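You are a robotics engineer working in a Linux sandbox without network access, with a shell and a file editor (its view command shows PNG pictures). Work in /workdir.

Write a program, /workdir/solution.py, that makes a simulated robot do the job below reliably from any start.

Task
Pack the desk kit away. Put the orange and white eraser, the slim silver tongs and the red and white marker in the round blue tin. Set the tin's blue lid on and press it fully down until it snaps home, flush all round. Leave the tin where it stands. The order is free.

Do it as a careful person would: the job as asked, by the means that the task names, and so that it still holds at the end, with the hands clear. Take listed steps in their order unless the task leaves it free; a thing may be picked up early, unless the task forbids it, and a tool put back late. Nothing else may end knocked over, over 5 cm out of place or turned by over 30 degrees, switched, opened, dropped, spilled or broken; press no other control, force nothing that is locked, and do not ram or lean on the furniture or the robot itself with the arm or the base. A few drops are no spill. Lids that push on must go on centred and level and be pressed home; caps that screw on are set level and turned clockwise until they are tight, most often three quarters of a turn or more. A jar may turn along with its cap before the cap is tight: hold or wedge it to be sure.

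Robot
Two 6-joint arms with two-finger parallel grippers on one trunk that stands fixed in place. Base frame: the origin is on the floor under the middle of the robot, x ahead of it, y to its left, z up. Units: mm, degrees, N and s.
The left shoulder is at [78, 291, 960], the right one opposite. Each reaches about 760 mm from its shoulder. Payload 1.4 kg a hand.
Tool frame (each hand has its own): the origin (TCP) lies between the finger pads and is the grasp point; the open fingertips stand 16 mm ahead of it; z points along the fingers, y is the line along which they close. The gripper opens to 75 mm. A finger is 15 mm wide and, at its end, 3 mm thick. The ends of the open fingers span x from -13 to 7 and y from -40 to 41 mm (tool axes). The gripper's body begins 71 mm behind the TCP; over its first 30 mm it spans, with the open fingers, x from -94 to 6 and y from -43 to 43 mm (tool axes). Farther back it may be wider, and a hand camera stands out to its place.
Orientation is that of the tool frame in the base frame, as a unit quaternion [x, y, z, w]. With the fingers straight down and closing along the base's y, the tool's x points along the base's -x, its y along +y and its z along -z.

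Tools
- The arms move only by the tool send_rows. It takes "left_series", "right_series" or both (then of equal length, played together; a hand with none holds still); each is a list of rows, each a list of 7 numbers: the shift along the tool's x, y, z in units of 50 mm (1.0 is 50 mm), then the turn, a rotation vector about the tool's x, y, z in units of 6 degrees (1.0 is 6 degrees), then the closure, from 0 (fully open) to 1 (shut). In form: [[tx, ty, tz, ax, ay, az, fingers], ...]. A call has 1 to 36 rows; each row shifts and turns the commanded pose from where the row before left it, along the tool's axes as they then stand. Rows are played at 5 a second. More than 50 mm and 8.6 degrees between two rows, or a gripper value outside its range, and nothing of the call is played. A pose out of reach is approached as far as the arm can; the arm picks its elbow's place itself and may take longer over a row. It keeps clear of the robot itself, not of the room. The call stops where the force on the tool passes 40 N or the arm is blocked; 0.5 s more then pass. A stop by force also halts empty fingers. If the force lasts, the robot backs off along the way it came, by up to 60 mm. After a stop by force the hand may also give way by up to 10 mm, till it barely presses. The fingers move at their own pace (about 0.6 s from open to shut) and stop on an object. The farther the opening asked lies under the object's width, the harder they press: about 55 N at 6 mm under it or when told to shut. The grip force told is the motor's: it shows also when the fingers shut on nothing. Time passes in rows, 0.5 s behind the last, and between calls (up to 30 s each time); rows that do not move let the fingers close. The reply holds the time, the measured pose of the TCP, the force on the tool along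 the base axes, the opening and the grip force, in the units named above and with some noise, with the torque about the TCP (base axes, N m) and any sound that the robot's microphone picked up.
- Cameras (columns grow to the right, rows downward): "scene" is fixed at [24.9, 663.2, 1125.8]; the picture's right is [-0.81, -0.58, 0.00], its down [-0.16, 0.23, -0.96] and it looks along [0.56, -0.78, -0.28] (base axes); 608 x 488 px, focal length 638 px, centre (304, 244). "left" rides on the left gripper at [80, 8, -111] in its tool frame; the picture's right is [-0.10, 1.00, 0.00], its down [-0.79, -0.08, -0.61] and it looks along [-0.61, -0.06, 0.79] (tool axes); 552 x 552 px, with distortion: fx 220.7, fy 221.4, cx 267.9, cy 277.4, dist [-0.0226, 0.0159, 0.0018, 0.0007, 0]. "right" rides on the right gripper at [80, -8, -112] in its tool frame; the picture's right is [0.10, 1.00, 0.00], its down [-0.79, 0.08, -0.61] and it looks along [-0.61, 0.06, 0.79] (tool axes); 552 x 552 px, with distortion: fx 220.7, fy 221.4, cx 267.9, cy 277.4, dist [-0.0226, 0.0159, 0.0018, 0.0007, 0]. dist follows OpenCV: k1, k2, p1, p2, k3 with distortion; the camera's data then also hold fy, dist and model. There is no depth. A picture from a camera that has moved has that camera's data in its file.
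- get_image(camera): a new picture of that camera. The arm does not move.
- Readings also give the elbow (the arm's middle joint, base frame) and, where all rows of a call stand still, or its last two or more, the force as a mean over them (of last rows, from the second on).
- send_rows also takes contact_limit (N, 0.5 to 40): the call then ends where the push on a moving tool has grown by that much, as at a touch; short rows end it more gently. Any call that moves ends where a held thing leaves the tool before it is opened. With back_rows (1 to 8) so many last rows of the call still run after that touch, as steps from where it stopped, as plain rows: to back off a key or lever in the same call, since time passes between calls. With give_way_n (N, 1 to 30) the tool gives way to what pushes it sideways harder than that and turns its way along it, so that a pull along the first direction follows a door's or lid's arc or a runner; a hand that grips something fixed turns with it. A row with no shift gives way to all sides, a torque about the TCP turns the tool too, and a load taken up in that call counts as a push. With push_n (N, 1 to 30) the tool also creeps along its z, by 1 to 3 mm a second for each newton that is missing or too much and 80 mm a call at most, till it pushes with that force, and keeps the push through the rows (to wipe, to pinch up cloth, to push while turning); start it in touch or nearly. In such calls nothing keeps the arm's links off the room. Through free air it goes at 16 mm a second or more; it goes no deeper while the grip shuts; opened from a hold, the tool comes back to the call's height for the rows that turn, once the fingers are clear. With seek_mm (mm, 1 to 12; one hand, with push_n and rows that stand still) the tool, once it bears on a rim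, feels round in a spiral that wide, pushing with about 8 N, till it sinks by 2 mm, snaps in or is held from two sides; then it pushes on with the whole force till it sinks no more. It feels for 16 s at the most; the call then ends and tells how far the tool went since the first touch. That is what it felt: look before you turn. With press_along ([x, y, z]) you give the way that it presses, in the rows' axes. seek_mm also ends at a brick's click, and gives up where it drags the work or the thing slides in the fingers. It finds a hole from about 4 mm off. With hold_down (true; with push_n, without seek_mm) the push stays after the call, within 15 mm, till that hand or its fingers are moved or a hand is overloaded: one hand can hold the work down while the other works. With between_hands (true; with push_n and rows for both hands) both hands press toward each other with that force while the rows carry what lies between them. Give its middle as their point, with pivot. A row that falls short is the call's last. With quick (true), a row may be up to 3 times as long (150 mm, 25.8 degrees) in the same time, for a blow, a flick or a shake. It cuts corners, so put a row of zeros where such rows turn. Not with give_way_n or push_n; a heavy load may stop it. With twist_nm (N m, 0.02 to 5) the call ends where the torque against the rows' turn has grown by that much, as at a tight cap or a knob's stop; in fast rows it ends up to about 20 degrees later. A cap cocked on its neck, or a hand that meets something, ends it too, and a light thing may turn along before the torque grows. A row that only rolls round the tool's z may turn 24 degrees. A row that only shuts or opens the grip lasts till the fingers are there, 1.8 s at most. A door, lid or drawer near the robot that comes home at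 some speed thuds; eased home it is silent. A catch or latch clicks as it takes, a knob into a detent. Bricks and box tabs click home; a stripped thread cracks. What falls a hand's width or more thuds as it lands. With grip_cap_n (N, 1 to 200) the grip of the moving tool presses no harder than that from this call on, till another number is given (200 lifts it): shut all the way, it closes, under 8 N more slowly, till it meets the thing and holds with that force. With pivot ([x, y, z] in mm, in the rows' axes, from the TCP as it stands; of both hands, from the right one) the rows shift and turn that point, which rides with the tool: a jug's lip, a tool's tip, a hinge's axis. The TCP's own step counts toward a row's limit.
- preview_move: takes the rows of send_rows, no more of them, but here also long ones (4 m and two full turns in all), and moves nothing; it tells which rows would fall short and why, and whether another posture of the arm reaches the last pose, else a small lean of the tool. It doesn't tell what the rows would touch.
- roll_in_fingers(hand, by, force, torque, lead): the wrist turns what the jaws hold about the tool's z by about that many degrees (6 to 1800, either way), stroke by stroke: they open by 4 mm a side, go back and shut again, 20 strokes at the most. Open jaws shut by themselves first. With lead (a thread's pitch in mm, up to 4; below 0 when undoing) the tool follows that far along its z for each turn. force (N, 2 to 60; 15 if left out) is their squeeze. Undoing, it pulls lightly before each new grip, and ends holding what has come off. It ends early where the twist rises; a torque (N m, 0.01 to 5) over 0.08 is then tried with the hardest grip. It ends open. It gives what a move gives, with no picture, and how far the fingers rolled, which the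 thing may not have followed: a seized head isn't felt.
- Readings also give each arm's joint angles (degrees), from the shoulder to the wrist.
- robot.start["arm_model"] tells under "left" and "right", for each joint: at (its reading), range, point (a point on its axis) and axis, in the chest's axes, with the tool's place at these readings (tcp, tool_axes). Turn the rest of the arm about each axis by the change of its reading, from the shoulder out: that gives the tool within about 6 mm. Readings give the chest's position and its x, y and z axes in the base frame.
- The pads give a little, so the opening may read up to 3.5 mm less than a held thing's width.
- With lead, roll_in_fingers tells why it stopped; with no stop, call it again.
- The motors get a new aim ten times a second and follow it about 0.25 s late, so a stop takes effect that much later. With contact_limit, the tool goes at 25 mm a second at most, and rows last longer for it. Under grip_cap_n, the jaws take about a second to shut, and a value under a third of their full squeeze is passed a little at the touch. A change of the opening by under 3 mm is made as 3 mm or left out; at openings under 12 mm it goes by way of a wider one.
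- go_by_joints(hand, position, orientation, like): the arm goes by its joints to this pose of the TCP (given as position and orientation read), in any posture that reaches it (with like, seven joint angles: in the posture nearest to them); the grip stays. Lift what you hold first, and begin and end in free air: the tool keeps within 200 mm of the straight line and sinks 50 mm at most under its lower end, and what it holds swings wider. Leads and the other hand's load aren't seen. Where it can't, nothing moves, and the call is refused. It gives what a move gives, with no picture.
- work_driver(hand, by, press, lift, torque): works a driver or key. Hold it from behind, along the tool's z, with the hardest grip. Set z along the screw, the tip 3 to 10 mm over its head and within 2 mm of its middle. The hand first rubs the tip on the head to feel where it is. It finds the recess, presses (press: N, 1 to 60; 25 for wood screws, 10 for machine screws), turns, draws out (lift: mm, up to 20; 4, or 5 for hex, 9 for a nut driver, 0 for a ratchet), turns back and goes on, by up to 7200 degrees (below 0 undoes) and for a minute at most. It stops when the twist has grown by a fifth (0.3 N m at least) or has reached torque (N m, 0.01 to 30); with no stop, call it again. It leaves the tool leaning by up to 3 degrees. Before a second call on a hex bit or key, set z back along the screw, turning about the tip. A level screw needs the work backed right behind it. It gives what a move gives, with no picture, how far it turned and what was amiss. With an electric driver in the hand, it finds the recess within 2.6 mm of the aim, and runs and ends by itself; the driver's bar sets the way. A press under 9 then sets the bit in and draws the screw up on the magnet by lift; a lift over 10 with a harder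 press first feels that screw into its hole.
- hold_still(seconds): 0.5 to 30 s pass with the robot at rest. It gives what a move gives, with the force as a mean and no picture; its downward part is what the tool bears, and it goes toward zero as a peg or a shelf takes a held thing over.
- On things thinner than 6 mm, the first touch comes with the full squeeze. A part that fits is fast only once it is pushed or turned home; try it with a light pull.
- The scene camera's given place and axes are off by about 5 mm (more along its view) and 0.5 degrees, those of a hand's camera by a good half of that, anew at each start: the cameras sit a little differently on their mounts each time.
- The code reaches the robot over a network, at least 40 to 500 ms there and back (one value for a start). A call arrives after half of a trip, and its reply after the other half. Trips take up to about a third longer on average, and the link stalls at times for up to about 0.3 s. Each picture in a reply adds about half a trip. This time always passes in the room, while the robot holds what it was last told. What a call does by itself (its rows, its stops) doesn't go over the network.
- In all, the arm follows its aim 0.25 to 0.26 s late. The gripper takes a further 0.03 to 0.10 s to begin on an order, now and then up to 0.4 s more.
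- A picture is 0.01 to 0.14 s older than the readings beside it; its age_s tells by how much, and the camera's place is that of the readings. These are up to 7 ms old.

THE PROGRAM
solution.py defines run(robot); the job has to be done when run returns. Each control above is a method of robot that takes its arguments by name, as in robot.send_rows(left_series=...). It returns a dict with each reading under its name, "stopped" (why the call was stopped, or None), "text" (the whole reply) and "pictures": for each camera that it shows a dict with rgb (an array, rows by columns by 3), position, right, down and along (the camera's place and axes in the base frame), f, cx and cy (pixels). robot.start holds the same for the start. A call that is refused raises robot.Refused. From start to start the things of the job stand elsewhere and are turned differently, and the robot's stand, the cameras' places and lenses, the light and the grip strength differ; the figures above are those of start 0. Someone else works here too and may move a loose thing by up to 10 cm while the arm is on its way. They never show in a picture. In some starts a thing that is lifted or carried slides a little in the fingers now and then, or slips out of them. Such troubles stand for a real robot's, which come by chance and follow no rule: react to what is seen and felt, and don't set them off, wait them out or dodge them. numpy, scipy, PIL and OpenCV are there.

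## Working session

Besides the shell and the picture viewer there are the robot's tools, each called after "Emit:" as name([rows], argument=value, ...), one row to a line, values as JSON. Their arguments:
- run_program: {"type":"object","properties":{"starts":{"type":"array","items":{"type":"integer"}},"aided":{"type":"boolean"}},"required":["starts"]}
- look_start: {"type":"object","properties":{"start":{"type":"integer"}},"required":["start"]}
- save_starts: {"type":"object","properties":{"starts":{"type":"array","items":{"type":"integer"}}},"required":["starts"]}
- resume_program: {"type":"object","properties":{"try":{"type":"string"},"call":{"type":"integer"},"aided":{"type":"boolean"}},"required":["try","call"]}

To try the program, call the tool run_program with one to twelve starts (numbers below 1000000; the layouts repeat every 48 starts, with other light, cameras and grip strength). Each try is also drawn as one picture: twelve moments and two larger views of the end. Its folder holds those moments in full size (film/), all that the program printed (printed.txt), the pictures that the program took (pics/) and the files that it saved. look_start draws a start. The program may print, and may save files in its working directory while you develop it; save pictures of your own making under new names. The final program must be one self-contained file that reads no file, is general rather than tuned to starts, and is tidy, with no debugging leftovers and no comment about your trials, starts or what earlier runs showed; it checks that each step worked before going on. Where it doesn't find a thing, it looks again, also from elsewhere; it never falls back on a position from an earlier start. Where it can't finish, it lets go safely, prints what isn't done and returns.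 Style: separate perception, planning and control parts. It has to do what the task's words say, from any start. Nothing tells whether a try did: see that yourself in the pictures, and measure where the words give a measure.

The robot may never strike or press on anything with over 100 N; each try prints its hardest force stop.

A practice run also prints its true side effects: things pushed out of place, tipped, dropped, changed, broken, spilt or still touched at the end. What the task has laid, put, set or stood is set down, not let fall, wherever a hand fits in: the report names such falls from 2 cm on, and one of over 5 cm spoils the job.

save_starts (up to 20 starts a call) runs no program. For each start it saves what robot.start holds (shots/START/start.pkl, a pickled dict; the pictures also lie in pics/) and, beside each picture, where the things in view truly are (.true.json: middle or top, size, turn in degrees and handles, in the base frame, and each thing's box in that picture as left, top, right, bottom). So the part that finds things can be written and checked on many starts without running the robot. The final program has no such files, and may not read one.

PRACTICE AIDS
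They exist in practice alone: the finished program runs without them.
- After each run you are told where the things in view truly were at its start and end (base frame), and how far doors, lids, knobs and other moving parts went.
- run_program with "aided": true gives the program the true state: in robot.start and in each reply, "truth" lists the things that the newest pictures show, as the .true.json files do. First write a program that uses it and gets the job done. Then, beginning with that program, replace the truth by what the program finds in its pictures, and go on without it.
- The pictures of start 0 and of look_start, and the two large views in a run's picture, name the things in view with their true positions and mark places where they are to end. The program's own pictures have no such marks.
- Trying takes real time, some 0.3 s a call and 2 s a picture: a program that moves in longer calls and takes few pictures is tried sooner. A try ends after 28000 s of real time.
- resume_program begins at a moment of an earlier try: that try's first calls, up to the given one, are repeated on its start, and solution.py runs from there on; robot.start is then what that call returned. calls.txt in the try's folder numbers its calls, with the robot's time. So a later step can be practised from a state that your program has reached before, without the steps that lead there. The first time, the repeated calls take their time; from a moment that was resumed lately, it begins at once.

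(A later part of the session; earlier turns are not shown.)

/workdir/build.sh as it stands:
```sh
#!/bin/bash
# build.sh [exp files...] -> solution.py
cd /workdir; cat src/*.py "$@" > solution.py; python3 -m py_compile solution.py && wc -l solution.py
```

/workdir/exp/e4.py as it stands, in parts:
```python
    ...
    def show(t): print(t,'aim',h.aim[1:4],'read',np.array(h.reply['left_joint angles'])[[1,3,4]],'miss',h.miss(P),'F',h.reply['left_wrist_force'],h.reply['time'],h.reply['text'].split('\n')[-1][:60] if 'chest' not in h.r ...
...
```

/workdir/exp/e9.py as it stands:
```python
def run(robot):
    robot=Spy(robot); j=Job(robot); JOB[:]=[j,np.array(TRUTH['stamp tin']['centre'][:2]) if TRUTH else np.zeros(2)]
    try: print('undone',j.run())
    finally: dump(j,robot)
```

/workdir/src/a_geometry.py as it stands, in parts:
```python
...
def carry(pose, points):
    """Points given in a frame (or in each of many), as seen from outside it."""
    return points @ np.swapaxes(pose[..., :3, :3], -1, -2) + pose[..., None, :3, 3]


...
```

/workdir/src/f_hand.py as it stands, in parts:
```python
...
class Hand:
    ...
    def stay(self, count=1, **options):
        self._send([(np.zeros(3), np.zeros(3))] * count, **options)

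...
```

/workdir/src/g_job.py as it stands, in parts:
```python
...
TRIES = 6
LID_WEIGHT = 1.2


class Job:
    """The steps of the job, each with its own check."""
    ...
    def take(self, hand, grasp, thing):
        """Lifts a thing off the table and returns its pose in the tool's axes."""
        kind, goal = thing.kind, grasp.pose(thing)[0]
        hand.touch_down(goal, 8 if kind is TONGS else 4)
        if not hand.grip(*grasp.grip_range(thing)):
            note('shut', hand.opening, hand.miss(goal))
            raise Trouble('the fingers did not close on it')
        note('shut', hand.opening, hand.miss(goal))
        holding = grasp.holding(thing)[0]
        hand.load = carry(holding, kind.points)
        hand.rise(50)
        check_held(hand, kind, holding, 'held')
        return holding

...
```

Emit:
run_program(starts=[164,160,161,162,163,165,166,167,168,169,170,171], aided=true)

```text
start 164: the program ran to its end; ended at 402 s after 230 calls; force stops 0; side effects: none; picture: runs/026_start164/film.png
truly, at the start (base frame, mm): eraser middle [528.0, 48.0, 731.0], turned -85.0 degrees; stamp tin middle [656.0, 50.0, 767.0], turned 180.0 degrees; stamp tongs middle [530.0, 224.0, 726.0], turned -179.0 degrees; marker pen middle [730.0, 244.0, 734.0], turned 115.0 degrees; lid middle [606.0, -190.0, 742.0], turned -180.0 degrees; stamp tongs leg middle [530.0, 234.0, 731.0], turned to -0.0 degrees (shut 0.0, open 4.0)
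truly, at the end (base frame, mm): stamp tin middle [656.0, 50.0, 767.0], turned 180.0 degrees; lid middle [656.0, 50.0, 813.0], turned -161.0 degrees
truly, parts that move: stamp tongs leg turns from 0 (shut) to 4 (open) degrees: -0 at the start, -0 to 0.4 on the way, -0 at the end; hole punch lever turns from 0 (shut) to 16 (open) degrees: -0 at the start, -0 to -0 on the way, -0 at the end
undone []

start 160: the program ran to its end; ended at 336 s after 225 calls; force stops 0; side effects: none; picture: runs/026_start160/film.png
truly, at the start (base frame, mm): eraser middle [435.0, -32.0, 731.0], turned -71.0 degrees; stamp tin middle [570.0, -15.0, 767.0], turned 180.0 degrees; stamp tongs middle [418.0, 156.0, 726.0], turned 171.0 degrees; marker pen middle [559.0, 248.0, 734.0], turned 160.0 degrees; lid middle [520.0, -255.0, 742.0], turned 180.0 degrees; stamp tongs leg middle [420.0, 166.0, 731.0], turned to -0.0 degrees (shut 0.0, open 4.0); hole punch lever middle [590.0, -5.0, 787.0], turned to -0.0 degrees (shut 0.0, open 16.0); hole punch middle [590.0, -15.0, 748.0], turned 180.0 degrees
truly, at the end (base frame, mm): eraser middle [578.0, -93.0, 740.0], turned 15.0 degrees; stamp tin middle [570.0, -15.0, 767.0], turned -180.0 degrees; stamp tongs middle [567.0, -54.0, 768.0], turned -87.0 degrees; marker pen middle [572.0, -71.0, 753.0], turned -177.0 degrees; lid middle [570.0, -15.0, 814.0], turned -157.0 degrees
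truly, parts that move: stamp tongs leg turns from 0 (shut) to 4 (open) degrees: -0 at the start, -0 to 0.2 on the way, -0 at the end; hole punch lever turns from 0 (shut) to 16 (open) degrees: -0 at the start, -0 to -0 on the way, -0 at the end
undone []

start 161: the program ran to its end; ended at 337 s after 208 calls; force stops 0; side effects: none; picture: runs/026_start161/film.png
truly, at the start (base frame, mm): eraser middle [464.0, 36.0, 731.0], turned -117.0 degrees; stamp tin middle [626.0, 0.0, 767.0], turned 180.0 degrees; stamp tongs middle [484.0, 226.0, 726.0], turned 10.0 degrees; marker pen middle [573.0, 272.0, 734.0], turned -172.0 degrees; lid middle [576.0, -240.0, 742.0], turned 180.0 degrees; stamp tongs leg middle [486.0, 216.0, 731.0], turned to -0.0 degrees (shut 0.0, open 4.0); hole punch lever middle [646.0, 10.0, 787.0], turned to -0.0 degrees (shut 0.0, open 16.0)
truly, at the end (base frame, mm): eraser middle [634.0, -79.0, 740.0], turned -171.0 degrees; stamp tin middle [626.0, 0.0, 767.0], turned 180.0 degrees; stamp tongs middle [635.0, -51.0, 764.0], turned -86.0 degrees; marker pen middle [628.0, -56.0, 752.0], turned -178.0 degrees; lid middle [626.0, 0.0, 814.0], turned -159.0 degrees
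truly, parts that move: stamp tongs leg turns from 0 (shut) to 4 (open) degrees: -0 at the start, -0 to 0.3 on the way, -0 at the end; hole punch lever turns from 0 (shut) to 16 (open) degrees: -0 at the start, -0 to -0 on the way, -0 at the end
undone []

start 162: the program ran to its end; ended at 737 s after 413 calls; force stops 1, the hardest at 40 N; side effects: eraser on the floor; eraser was dropped, not set down; eraser was let fall 76 cm into its place; picture: runs/026_start162/film.png
truly, at the start (base frame, mm): eraser middle [433.0, -28.0, 731.0], turned -108.0 degrees; stamp tin middle [570.0, -80.0, 767.0], turned 180.0 degrees; stamp tongs middle [501.0, 198.0, 726.0], turned -99.0 degrees; marker pen middle [660.0, 214.0, 734.0], turned 133.0 degrees; lid middle [520.0, -320.0, 742.0], turned 180.0 degrees; stamp tongs leg middle [491.0, 199.0, 731.0], turned to -0.0 degrees (shut 0.0, open 4.0); hole punch lever middle [590.0, -70.0, 787.0], turned to -0.0 degrees (shut 0.0, open 16.0); hole punch middle [590.0, -80.0, 748.0], turned 180.0 degrees
truly, at the end (base frame, mm): eraser middle [207.0, -333.0, 6.0], turned 24.0 degrees; stamp tin middle [570.0, -80.0, 767.0], turned 180.0 degrees; stamp tongs middle [567.0, -121.0, 768.0], turned -95.0 degrees; marker pen middle [569.0, -138.0, 752.0], turned 178.0 degrees; lid middle [520.0, -320.0, 742.0], turned 180.0 degrees; stamp tongs leg middle [556.0, -120.0, 773.0], turned to -0.0 degrees (shut 0.0, open 4.0)
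truly, parts that move: stamp tongs leg turns from 0 (shut) to 4 (open) degrees: -0 at the start, -0 to 0.4 on the way, -0 at the end; hole punch lever turns from 0 (shut) to 16 (open) degrees: -0 at the start, -0 to -0 on the way, -0 at the end
eraser: it slipped out of the fingers
eraser: it is nowhere to be seen
eraser: it is nowhere to be seen
eraser: it is nowhere to be seen
eraser: it is nowhere to be seen
eraser: it is nowhere to be seen
undone ['eraser not in the tin', 'lid not home']

start 163: the program ran to its end; ended at 320 s after 217 calls; force stops 0; side effects: none; picture: runs/026_start163/film.png
truly, at the start (base frame, mm): eraser middle [485.0, -105.0, 731.0], turned 129.0 degrees; stamp tin middle [626.0, -50.0, 767.0], turned 180.0 degrees; stamp tongs middle [456.0, 45.0, 726.0], turned -104.0 degrees; marker pen middle [519.0, 214.0, 734.0], turned 151.0 degrees; lid middle [576.0, -290.0, 742.0], turned 180.0 degrees; stamp tongs leg middle [446.0, 47.0, 731.0], turned to -0.0 degrees (shut 0.0, open 4.0); hole punch lever middle [646.0, -40.0, 787.0], turned to -0.0 degrees (shut 0.0, open 16.0)
truly, at the end (base frame, mm): eraser middle [643.0, -129.0, 740.0], turned -169.0 degrees; stamp tin middle [626.0, -50.0, 767.0], turned 180.0 degrees; stamp tongs middle [628.0, -89.0, 771.0], turned -126.0 degrees; marker pen middle [627.0, -108.0, 753.0], turned -179.0 degrees; lid middle [626.0, -50.0, 814.0], turned -158.0 degrees
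truly, parts that move: stamp tongs leg turns from 0 (shut) to 4 (open) degrees: -0 at the start, -0 to 0.1 on the way, -0 at the end; hole punch lever turns from 0 (shut) to 16 (open) degrees: -0 at the start, -0 to -0 on the way, -0 at the end
undone []

start 165: the program ran to its end; ended at 419 s after 234 calls; force stops 0; side effects: none; picture: runs/026_start165/film.png
truly, at the start (base frame, mm): eraser middle [462.0, -41.0, 731.0], turned -100.0 degrees; stamp tin middle [620.0, -3.0, 767.0], turned 180.0 degrees; stamp tongs middle [546.0, 217.0, 726.0], turned 142.0 degrees; marker pen middle [701.0, 266.0, 734.0], turned 33.0 degrees; lid middle [570.0, -243.0, 742.0], turned 180.0 degrees; stamp tongs leg middle [552.0, 225.0, 731.0], turned to -0.0 degrees (shut 0.0, open 4.0); hole punch lever middle [640.0, 7.0, 787.0], turned to -0.0 degrees (shut 0.0, open 16.0)
truly, at the end (base frame, mm): eraser middle [620.0, -52.0, 769.0], turned -178.0 degrees; stamp tin middle [620.0, -3.0, 767.0], turned 180.0 degrees; stamp tongs middle [617.0, -41.0, 771.0], turned 112.0 degrees; marker pen middle [622.0, -60.0, 750.0], turned 2.0 degrees; lid middle [620.0, -3.0, 813.0], turned -159.0 degrees
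truly, parts that move: stamp tongs leg turns from 0 (shut) to 4 (open) degrees: -0 at the start, -0 to 0.6 on the way, -0 at the end; hole punch lever turns from 0 (shut) to 16 (open) degrees: -0 at the start, -0 to -0 on the way, -0 at the end
tongs: the fingers did not close on it
undone []

start 166: the program ran to its end; ended at 393 s after 238 calls; force stops 0; side effects: none; picture: runs/026_start166/film.png
truly, at the start (base frame, mm): eraser middle [423.0, -85.0, 731.0], turned 179.0 degrees; stamp tin middle [570.0, 4.0, 767.0], turned 180.0 degrees; stamp tongs middle [423.0, 173.0, 726.0], turned 9.0 degrees; marker pen middle [596.0, 194.0, 734.0], turned 53.0 degrees; lid middle [520.0, -236.0, 742.0], turned 180.0 degrees; stamp tongs leg middle [425.0, 163.0, 731.0], turned to -0.0 degrees (shut 0.0, open 4.0); hole punch lever middle [590.0, 14.0, 787.0], turned to -0.0 degrees (shut 0.0, open 16.0); hole punch middle [590.0, 4.0, 748.0], turned 180.0 degrees
truly, at the end (base frame, mm): stamp tin middle [570.0, 4.0, 767.0], turned 180.0 degrees; lid middle [570.0, 4.0, 814.0], turned -157.0 degrees
truly, parts that move: stamp tongs leg turns from 0 (shut) to 4 (open) degrees: -0 at the start, -0 to 1 on the way, 0 at the end; hole punch lever turns from 0 (shut) to 16 (open) degrees: -0 at the start, -0 to -0 on the way, -0 at the end
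tongs: the fingers did not close on it
undone []

start 167: the program ran to its end; ended at 308 s after 218 calls; force stops 0; side effects: none; picture: runs/026_start167/film.png
truly, at the start (base frame, mm): eraser middle [466.0, -12.0, 731.0], turned 5.0 degrees; stamp tin middle [611.0, 0.0, 767.0], turned 180.0 degrees; stamp tongs middle [466.0, 200.0, 726.0], turned 128.0 degrees; marker pen middle [583.0, 185.0, 734.0], turned 23.0 degrees; lid middle [561.0, -240.0, 742.0], turned -180.0 degrees; stamp tongs leg middle [474.0, 206.0, 731.0], turned to -0.0 degrees (shut 0.0, open 4.0); hole punch lever middle [631.0, 10.0, 787.0], turned to -0.0 degrees (shut 0.0, open 16.0)
truly, at the end (base frame, mm): eraser middle [603.0, -82.0, 740.0], turned -7.0 degrees; stamp tin middle [611.0, 0.0, 767.0], turned -180.0 degrees; stamp tongs middle [620.0, -40.0, 768.0], turned 85.0 degrees; marker pen middle [612.0, -56.0, 752.0], turned 1.0 degrees; lid middle [611.0, 0.0, 813.0], turned -158.0 degrees
truly, parts that move: stamp tongs leg turns from 0 (shut) to 4 (open) degrees: -0 at the start, -0 to 0.3 on the way, -0 at the end; hole punch lever turns from 0 (shut) to 16 (open) degrees: -0 at the start, -0 to -0 on the way, -0 at the end
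undone []

start 168: the program ran to its end; ended at 413 s after 240 calls; force stops 0; side effects: eraser was let fall 4 cm into its place; picture: runs/026_start168/film.png
truly, at the start (base frame, mm): eraser middle [413.0, 99.0, 731.0], turned 79.0 degrees; stamp tin middle [570.0, 49.0, 767.0], turned 180.0 degrees; stamp tongs middle [437.0, 248.0, 726.0], turned -137.0 degrees; marker pen middle [587.0, 242.0, 734.0], turned 141.0 degrees; lid middle [520.0, -191.0, 742.0], turned -180.0 degrees; stamp tongs leg middle [430.0, 255.0, 731.0], turned to -0.0 degrees (shut 0.0, open 4.0); hole punch lever middle [590.0, 59.0, 787.0], turned to -0.0 degrees (shut 0.0, open 16.0); hole punch middle [590.0, 49.0, 748.0], turned 180.0 degrees
truly, at the end (base frame, mm): stamp tin middle [570.0, 49.0, 767.0], turned -180.0 degrees; lid middle [570.0, 49.0, 813.0], turned -159.0 degrees
truly, parts that move: stamp tongs leg turns from 0 (shut) to 4 (open) degrees: -0 at the start, -0 to 0.3 on the way, -0 at the end; hole punch lever turns from 0 (shut) to 16 (open) degrees: -0 at the start, -0 to -0 on the way, -0 at the end
eraser: the fingers did not close on it
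undone []

start 169: the program ran to its end; ended at 391 s after 214 calls; force stops 0; side effects: none; picture: runs/026_start169/film.png
truly, at the start (base frame, mm): eraser middle [425.0, -51.0, 731.0], turned -175.0 degrees; stamp tin middle [570.0, 48.0, 767.0], turned 180.0 degrees; stamp tongs middle [416.0, 247.0, 726.0], turned 10.0 degrees; marker pen middle [526.0, 249.0, 734.0], turned -62.0 degrees; lid middle [520.0, -192.0, 742.0], turned 180.0 degrees; stamp tongs leg middle [418.0, 237.0, 731.0], turned to -0.0 degrees (shut 0.0, open 4.0); hole punch lever middle [590.0, 58.0, 787.0], turned to -0.0 degrees (shut 0.0, open 16.0); hole punch middle [590.0, 48.0, 748.0], turned 180.0 degrees
truly, at the end (base frame, mm): stamp tin middle [570.0, 48.0, 767.0], turned 180.0 degrees; lid middle [571.0, 48.0, 814.0], turned -159.0 degrees
truly, parts that move: stamp tongs leg turns from 0 (shut) to 4 (open) degrees: -0 at the start, -0 to 3.4 on the way, -0 at the end; hole punch lever turns from 0 (shut) to 16 (open) degrees: -0 at the start, -0 to -0 on the way, -0 at the end
undone []

start 170: the program ran to its end; ended at 392 s after 254 calls; force stops 0; side effects: none; picture: runs/026_start170/film.png
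truly, at the start (base frame, mm): eraser middle [433.0, -99.0, 731.0], turned 64.0 degrees; stamp tin middle [570.0, -108.0, 767.0], turned 180.0 degrees; stamp tongs middle [441.0, 141.0, 726.0], turned 114.0 degrees; marker pen middle [583.0, 71.0, 734.0], turned 151.0 degrees; lid middle [520.0, -348.0, 742.0], turned 180.0 degrees; stamp tongs leg middle [450.0, 145.0, 731.0], turned to -0.0 degrees (shut 0.0, open 4.0); hole punch lever middle [590.0, -98.0, 787.0], turned to -0.0 degrees (shut 0.0, open 16.0); hole punch middle [590.0, -108.0, 748.0], turned 180.0 degrees
truly, at the end (base frame, mm): eraser middle [590.0, -165.0, 766.0], turned 2.0 degrees; stamp tin middle [570.0, -108.0, 767.0], turned 180.0 degrees; stamp tongs middle [576.0, -148.0, 768.0], turned 90.0 degrees; marker pen middle [571.0, -165.0, 751.0], turned -178.0 degrees; lid middle [570.0, -108.0, 814.0], turned -153.0 degrees; stamp tongs leg middle [586.0, -148.0, 773.0], turned to -0.0 degrees (shut 0.0, open 4.0); hole punch lever middle [590.0, -98.0, 787.0], turned to -0.0 degrees (shut 0.0, open 16.0)
truly, parts that move: stamp tongs leg turns from 0 (shut) to 4 (open) degrees: -0 at the start, -0 to 0.3 on the way, -0 at the end; hole punch lever turns from 0 (shut) to 16 (open) degrees: -0 at the start, -0 to -0 on the way, -0 at the end
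marker: it slipped out of the fingers
undone []

start 171: the program ran to its end; ended at 347 s after 229 calls; force stops 0; side effects: none; picture: runs/026_start171/film.png
truly, at the start (base frame, mm): eraser middle [376.0, -96.0, 731.0], turned 96.0 degrees; stamp tin middle [568.0, -50.0, 767.0], turned 180.0 degrees; stamp tongs middle [404.0, 206.0, 726.0], turned 64.0 degrees; marker pen middle [531.0, 209.0, 734.0], turned 40.0 degrees; lid middle [518.0, -290.0, 742.0], turned 180.0 degrees; stamp tongs leg middle [413.0, 201.0, 731.0], turned to -0.0 degrees (shut 0.0, open 4.0); hole punch lever middle [588.0, -40.0, 787.0], turned to -0.0 degrees (shut 0.0, open 16.0); hole punch middle [588.0, -50.0, 748.0], turned 180.0 degrees
truly, at the end (base frame, mm): eraser middle [542.0, -102.0, 761.0], turned 4.0 degrees; stamp tin middle [568.0, -50.0, 767.0], turned 180.0 degrees; stamp tongs middle [572.0, -88.0, 771.0], turned 89.0 degrees; marker pen middle [572.0, -108.0, 748.0], turned 6.0 degrees; lid middle [568.0, -50.0, 814.0], turned -155.0 degrees
truly, parts that move: stamp tongs leg turns from 0 (shut) to 4 (open) degrees: -0 at the start, -0 to -0 on the way, -0 at the end; hole punch lever turns from 0 (shut) to 16 (open) degrees: -0 at the start, -0 to -0 on the way, -0 at the end
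undone []
```

```bash
cd /workdir && cat > dev/show.sh <<'E'
#!/bin/bash
# show.sh run pattern before after
grep -v "  fit\| aim " /workdir/runs/$1/log.txt | sed 's/np.float64//g; s/array//g; s/crosswise=//; s/=(\[/=/g; s/\]),/,/g' | cut -c1-215 | grep -B${3:-8} -A${4:-2} -m${5:-1} "$2"
E
chmod +x dev/show.sh; dev/show.sh 026_start162 TROUBLE 16 3; echo; dev/show.sh 026_start168 TROUBLE 7 22; echo; dev/show.sh 026_start165 TROUBLE 6 2; echo;  dev/show.sh 026_start166 TROUBLE 6 2; echo; dev/show.sh 026_start170 TROUBLE 3 2
```

```text
[162 #93] lower -6.0 [ 1.1 -0.2  0.8]
[164 #94] lower 2.0 [ 1.4 -0.2  0.1]
[165 #95] lower 10.0 [-1.   2.3 -8. ]
[168 #96] lower 18.0 [ -3.5   5.1 -16.6]
[168 #97]    truth set marker true-model(out,left,up) [-5.3 -3.6 -2. ] tilt 15 model tilt 18.26 z [758.0, 804.0]
[185 #107]    seen in tin True
[185 #107]    inside marker pen [ -2.5 -58.  -58. ] yaw 178.0 tilt 156 [737.0, 768.0] (seen)
[185 #107] tin None
[185 #107] plan right 0.52 Grasp(False, lean=25., along=-4.7, roll=-3.9, skew=-1.1, side=0.8, margin=10.]))
[204 #113] recheck 0.77 ((0.71), ([ 0.4, -1. , (2.1)) ((0.71), ([ 0.4, -1. , (2.1))
[204 #113]    truth hover: true-prior [2.9 2.5] true-seen [2.1 1.8]
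[209 #116] down [1.9 0.5 0.6]
[212 #118] shut 21.1 [ 2.6 -0.5  1. ]
[214 #120]    truth held eraser true-model(out,left,up) [-0.1 -1.7  0.5] tilt 0 model tilt 0.52 z [774.0, 786.0]
[214 #120] release 0.13 air 0.0 [-26.1 -36.8 -28.7]
[218 #121]    !! ['heard: thud', 'stopped in row 4 (right hand): the held thing left the tool; the commanded pose is now the measured one']
[218 #121] TROUBLE eraser it slipped out of the fingers [-123.3   33.3   69.3]
[231 #131] locate eraser 0.0 None
[249 #139]    seen in tin False
[249 #139]    inside marker pen [ -2.5 -58.  -58. ] yaw 178.0 tilt 156 [737.0, 768.0] (seen)

[192 #116]    inside marker pen [ -1.1 -42.  -34. ] yaw -180.0 tilt 0 [767.0, 785.0] (seen)
[192 #117] tin None
[192 #117] plan left 0.44 Grasp(False, lean=29.9, along=2., roll=3., skew=-0.1, side=0.7, margin=11.2]))
[206 #121] recheck 0.39 ((0.66), ([-1., -3., (-1.5)) ((0.25), ([-10.2,  35.6, (-143.3))
[206 #121]    truth hover: true-prior [-2.   0.2] true-seen [ 1.1 -0.3]
[211 #123] down [-0.7 -0.4  3.3]
[218 #125] shut 29.1 [-0.7  0.   3.2]
[218 #125] TROUBLE eraser the fingers did not close on it [-566.9  -48.2 -809.8]
[234 #135] locate eraser 0.87 [404.3  99.  730.8]
[234 #135] plan left 0.42 Grasp(False, lean=33.5, along=3.7, roll=3.3, skew=0.1, side=0.8, margin=11.3]))
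[248 #139] recheck 0.46 ((0.64), ([ 1. , -0.2, (0.9)) ((0.27), ([-11.9,  33.1, (-118.5))
[248 #139]    truth hover: true-prior [ 0.3 -0.6] true-seen [0.2 0.4]
[252 #141] down [1.7 0.7 3.4]
[255 #143] shut 21.2 [-0.9  1.8  2.8]
[257 #145]    truth held eraser true-model(out,left,up) [-0.1  1.9  2.5] tilt 1 model tilt 0.3 z [775.0, 787.0]
[257 #145] release 0.19 air 0.0 [ -4.8 -36.6 -28.3]
[267 #149] lower -6.0 [-1.2  3.2 -2.5]
[269 #150] lower 2.0 [ -6.    5.2 -10.6]
[269 #151]    truth set eraser true-model(out,left,up) [-0.7 -1.8  2.3] tilt 7 model tilt 4.74 z [784.0, 802.0]
[286 #161]    seen in tin True
[286 #161]    inside marker pen [ -0.5 -57.  -57. ] yaw -179.0 tilt 91 [743.0, 764.0] (seen)
[286 #161]    inside eraser [ -5.1 -81.9 -70. ] yaw 178.0 tilt 90 [729.0, 751.0] (seen)
[286 #162] tin None
[286 #162] plan left 0.43 Grasp(False, lean=34.2, along=8.4, roll=-0.6, skew=-2.8, side=-0.6, margin=11.5]))
[295 #166] recheck 0.77 ((0.71), ([ 1.6, -1.9, (0.2)) ((0.71), ([ 1.6, -1.9, (0.2))
[295 #166]    truth hover: true-prior [ 2.1 -2.1] true-seen [-0.4 -1.9]
[300 #168] down [1.5 0.2 0.7]
[303 #170] shut 6.8 [-3.9 -1.8  0.5]
[305 #172]    truth held tongs true-model(out,left,up) [-1.4 -0.3 -0.4] tilt 0 model tilt 1.44 z [775.0, 778.0]
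[305 #172] release 0.15 air 0.0 [  7.8 -37.1 -33.6]

[257 #142] tin [0.3 0.  0. ]
[257 #142] plan left 0.73 Grasp(False, lean=42.6, along=8.2, roll=-0.4, skew=1., side=0.8, margin=13.1]))
[266 #146] recheck 0.77 ((0.77), ([0.2, 0.1, (0.2)) ((0.77), ([0.2, 0.1, (0.2))
[266 #146]    truth hover: true-prior [3.9 0.2] true-seen [4.1 0.1]
[272 #148] down [-1.1  0.8  0.8]
[274 #150] shut 0.0 [ 0.2 -0.3  1.2]
[274 #150] TROUBLE tongs the fingers did not close on it [-618.5    8.4 -811.7]
[292 #160] locate tongs 0.87 [489.5 277.  730.2]
[292 #160] plan left 0.73 Grasp(False, lean=42.7, along=6.2, roll=0.6, skew=1.8, side=-0.2, margin=11.5]))

[234 #142] tin [0.1 0.  0. ]
[234 #142] plan left 0.6 Grasp(False, lean=40.2, along=3.7, roll=-0., skew=-0.5, side=0.3, margin=12.4]))
[244 #146] recheck 0.77 ((0.74), ([ 1.4, -2.1, (0.3)) ((0.74), ([ 1.4, -2.1, (0.3))
[244 #146]    truth hover: true-prior [-2.9 -0.3] true-seen [-0.5  0.8]
[250 #149] down [-2.7  2.  -0.4]
[252 #151] shut 0.0 [-6.1  3.1 -1.1]
[252 #151] TROUBLE tongs the fingers did not close on it [-577.9   -0.4 -807.3]
[268 #161] locate tongs 0.87 [452.  122.2 725.8]
[268 #161] plan left 0.61 Grasp(False, lean=42.4, along=5.6, roll=0.9, skew=-2., side=0.7, margin=12.4]))

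[149 #97]    truth held marker true-model(out,left,up) [ 0.  -1.3 -0.8] tilt 0 model tilt 0.41 z [770.0, 788.0]
[149 #97] release 0.44 air 0.0 [ -3.8 -37.8 -28.1]
[153 #98]    !! ['stopped in row 6 (left hand): the held thing left the tool; the commanded pose is now the measured one']
[153 #98] TROUBLE marker it slipped out of the fingers [ 49.6 143.4  71.7]
[164 #108] locate marker 0.86 [599.5  70.3 734.3]
[164 #108] plan left 1.18 Grasp(False, lean=42.7, along=19.9, roll=-6.6, skew=-1.2, side=1., margin=11.7]))
```

```bash
cd /workdir && python3 - <<'E'
p='src/g_job.py'; s=open(p).read()
s=s.replace('''        hand.load = carry(holding, kind.points)
''','''        hand.stay(grip_cap_n=CARRYING_GRIP)
        hand.load = carry(holding, kind.points)
''')
s=s.replace("LID_WEIGHT = 1.2\n","LID_WEIGHT = 1.2\nCARRYING_GRIP = 12.                     # a hard grip would shoot out a light thing that slides\n")
open(p,'w').write(s)
E
cat > exp/e14.py <<'E'

_pack=Job.pack
def _stop(self): return
Job.close=_stop
TRIES=3
E
./build.sh exp/log.py exp/e9.py exp/e14.py; grep "draw\|locate marker\|dragged" runs/026_start164/log.txt | cut -c1-120
```

```text
1977 solution.py
[123 #76] draw left 0.0 1.0 [-50.8   4.1   0. ] 52.23
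[160 #93] locate marker 0.84 [674.2 246.9 736.6]
```

Emit:
run_program(starts=[162,149,180,170], aided=true)

```text
start 162: the program ran to its end; ended at 364 s after 204 calls; force stops 1, the hardest at 40 N; side effects: none; picture: runs/027_start162/film.png
truly, at the start (base frame, mm): eraser middle [433.0, -28.0, 731.0], turned -108.0 degrees; stamp tin middle [570.0, -80.0, 767.0], turned 180.0 degrees; stamp tongs middle [501.0, 198.0, 726.0], turned -99.0 degrees; marker pen middle [660.0, 214.0, 734.0], turned 133.0 degrees; lid middle [520.0, -320.0, 742.0], turned 180.0 degrees; stamp tongs leg middle [491.0, 199.0, 731.0], turned to -0.0 degrees (shut 0.0, open 4.0); hole punch lever middle [590.0, -70.0, 787.0], turned to -0.0 degrees (shut 0.0, open 16.0); hole punch middle [590.0, -80.0, 748.0], turned 180.0 degrees
truly, at the end (base frame, mm): eraser middle [599.0, -140.0, 757.0], turned 176.0 degrees; stamp tin middle [570.0, -80.0, 767.0], turned 180.0 degrees; stamp tongs middle [574.0, -123.0, 768.0], turned -96.0 degrees; marker pen middle [565.0, -138.0, 750.0], turned 173.0 degrees; lid middle [520.0, -320.0, 742.0], turned 180.0 degrees; stamp tongs leg middle [564.0, -122.0, 773.0], turned to -0.0 degrees (shut 0.0, open 4.0)
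truly, parts that move: stamp tongs leg turns from 0 (shut) to 4 (open) degrees: -0 at the start, -0 to 0.8 on the way, -0 at the end; hole punch lever turns from 0 (shut) to 16 (open) degrees: -0 at the start, -0 to -0 on the way, -0 at the end
marker: it slipped out of the fingers
undone []

start 149: the program ran to its end; ended at 282 s after 179 calls; force stops 0; side effects: none; picture: runs/027_start149/film.png
truly, at the start (base frame, mm): eraser middle [287.0, 308.0, 731.0], turned -30.0 degrees; stamp tin middle [392.0, 414.0, 767.0], turned -135.0 degrees; stamp tongs middle [190.0, 465.0, 726.0], turned 45.0 degrees; marker pen middle [333.0, 644.0, 734.0], turned 17.0 degrees; lid middle [527.0, 209.0, 742.0], turned -135.0 degrees; hole punch lever middle [399.0, 435.0, 787.0], turned to -0.0 degrees (shut 0.0, open 16.0); stamp tongs leg middle [197.0, 458.0, 731.0], turned to -0.0 degrees (shut 0.0, open 4.0); hole punch middle [407.0, 428.0, 748.0], turned -135.0 degrees
truly, at the end (base frame, mm): eraser middle [405.0, 354.0, 759.0], turned 47.0 degrees; stamp tin middle [392.0, 414.0, 767.0], turned -135.0 degrees; stamp tongs middle [406.0, 384.0, 771.0], turned 30.0 degrees; marker pen middle [436.0, 375.0, 747.0], turned 49.0 degrees; lid middle [527.0, 209.0, 742.0], turned -135.0 degrees; hole punch lever middle [398.0, 436.0, 787.0], turned to -0.0 degrees (shut 0.0, open 16.0); stamp tongs leg middle [402.0, 373.0, 771.0], turned to -0.0 degrees (shut 0.0, open 4.0); hole punch middle [406.0, 429.0, 748.0], turned -136.0 degrees
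truly, parts that move: hole punch lever turns from 0 (shut) to 16 (open) degrees: -0 at the start, -0 to -0 on the way, -0 at the end; stamp tongs leg turns from 0 (shut) to 4 (open) degrees: -0 at the start, -0 to 1.9 on the way, -0 at the end
undone []

start 180: the program ran to its end; ended at 327 s after 210 calls; force stops 0; side effects: none; picture: runs/027_start180/film.png
truly, at the start (base frame, mm): eraser middle [427.0, 65.0, 731.0], turned -75.0 degrees; stamp tin middle [570.0, 28.0, 767.0], turned 180.0 degrees; stamp tongs middle [534.0, 256.0, 726.0], turned -85.0 degrees; marker pen middle [681.0, 215.0, 734.0], turned 75.0 degrees; lid middle [520.0, -212.0, 742.0], turned 180.0 degrees; stamp tongs leg middle [524.0, 255.0, 731.0], turned to -0.0 degrees (shut 0.0, open 4.0); hole punch lever middle [590.0, 38.0, 787.0], turned to -0.0 degrees (shut 0.0, open 16.0); hole punch middle [590.0, 28.0, 748.0], turned 180.0 degrees
truly, at the end (base frame, mm): eraser middle [610.0, -23.0, 760.0], turned -3.0 degrees; stamp tin middle [570.0, 28.0, 767.0], turned 180.0 degrees; stamp tongs middle [563.0, -9.0, 768.0], turned -88.0 degrees; marker pen middle [568.0, -31.0, 749.0], turned 177.0 degrees; lid middle [520.0, -212.0, 742.0], turned 180.0 degrees
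truly, parts that move: stamp tongs leg turns from 0 (shut) to 4 (open) degrees: -0 at the start, -0 to 0.5 on the way, -0 at the end; hole punch lever turns from 0 (shut) to 16 (open) degrees: -0 at the start, -0 to -0 on the way, -0 at the end
tongs: it slipped out of the fingers
undone []

start 170: the program ran to its end; ended at 340 s after 209 calls; force stops 0; side effects: none; picture: runs/027_start170/film.png
truly, at the start (base frame, mm): eraser middle [433.0, -99.0, 731.0], turned 64.0 degrees; stamp tin middle [570.0, -108.0, 767.0], turned 180.0 degrees; stamp tongs middle [441.0, 141.0, 726.0], turned 114.0 degrees; marker pen middle [583.0, 71.0, 734.0], turned 151.0 degrees; lid middle [520.0, -348.0, 742.0], turned 180.0 degrees; stamp tongs leg middle [450.0, 145.0, 731.0], turned to -0.0 degrees (shut 0.0, open 4.0); hole punch lever middle [590.0, -98.0, 787.0], turned to -0.0 degrees (shut 0.0, open 16.0); hole punch middle [590.0, -108.0, 748.0], turned 180.0 degrees
truly, at the end (base frame, mm): eraser middle [594.0, -182.0, 751.0], turned 17.0 degrees; stamp tin middle [570.0, -108.0, 767.0], turned 180.0 degrees; stamp tongs middle [565.0, -149.0, 772.0], turned -99.0 degrees; marker pen middle [573.0, -166.0, 752.0], turned -177.0 degrees; lid middle [520.0, -348.0, 742.0], turned 180.0 degrees; stamp tongs leg middle [575.0, -150.0, 768.0], turned to -0.0 degrees (shut 0.0, open 4.0); hole punch lever middle [590.0, -98.0, 787.0], turned to -0.0 degrees (shut 0.0, open 16.0)
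truly, parts that move: stamp tongs leg turns from 0 (shut) to 4 (open) degrees: -0 at the start, -0 to 0.2 on the way, -0 at the end; hole punch lever turns from 0 (shut) to 16 (open) degrees: -0 at the start, -0 to -0 on the way, -0 at the end
tongs: it slipped out of the fingers
undone []
```

```bash
cd /workdir && ls && wc -l src/*.py exp/log.py exp/e9.py && cat build.sh && ls runs | tail -20
```

```text
__pycache__
build.sh
dev
exp
pics
runs
shots
solution.py
src
src_bak_0920
start0
  269 src/a_geometry.py
  224 src/b_tin.py
  352 src/c_things.py
   88 src/d_paths.py
  328 src/e_plans.py
  196 src/f_hand.py
  449 src/g_job.py
   62 exp/log.py
    4 exp/e9.py
 1972 total
#!/bin/bash
# build.sh [exp files...] -> solution.py
cd /workdir; cat src/*.py "$@" > solution.py; python3 -m py_compile solution.py && wc -l solution.py
025_start164
025_start20
025_start36
025_start47
026_start160
026_start161
026_start162
026_start163
026_start164
026_start165
026_start166
026_start167
026_start168
026_start169
026_start170
026_start171
027_start149
027_start162
027_start170
027_start180
```

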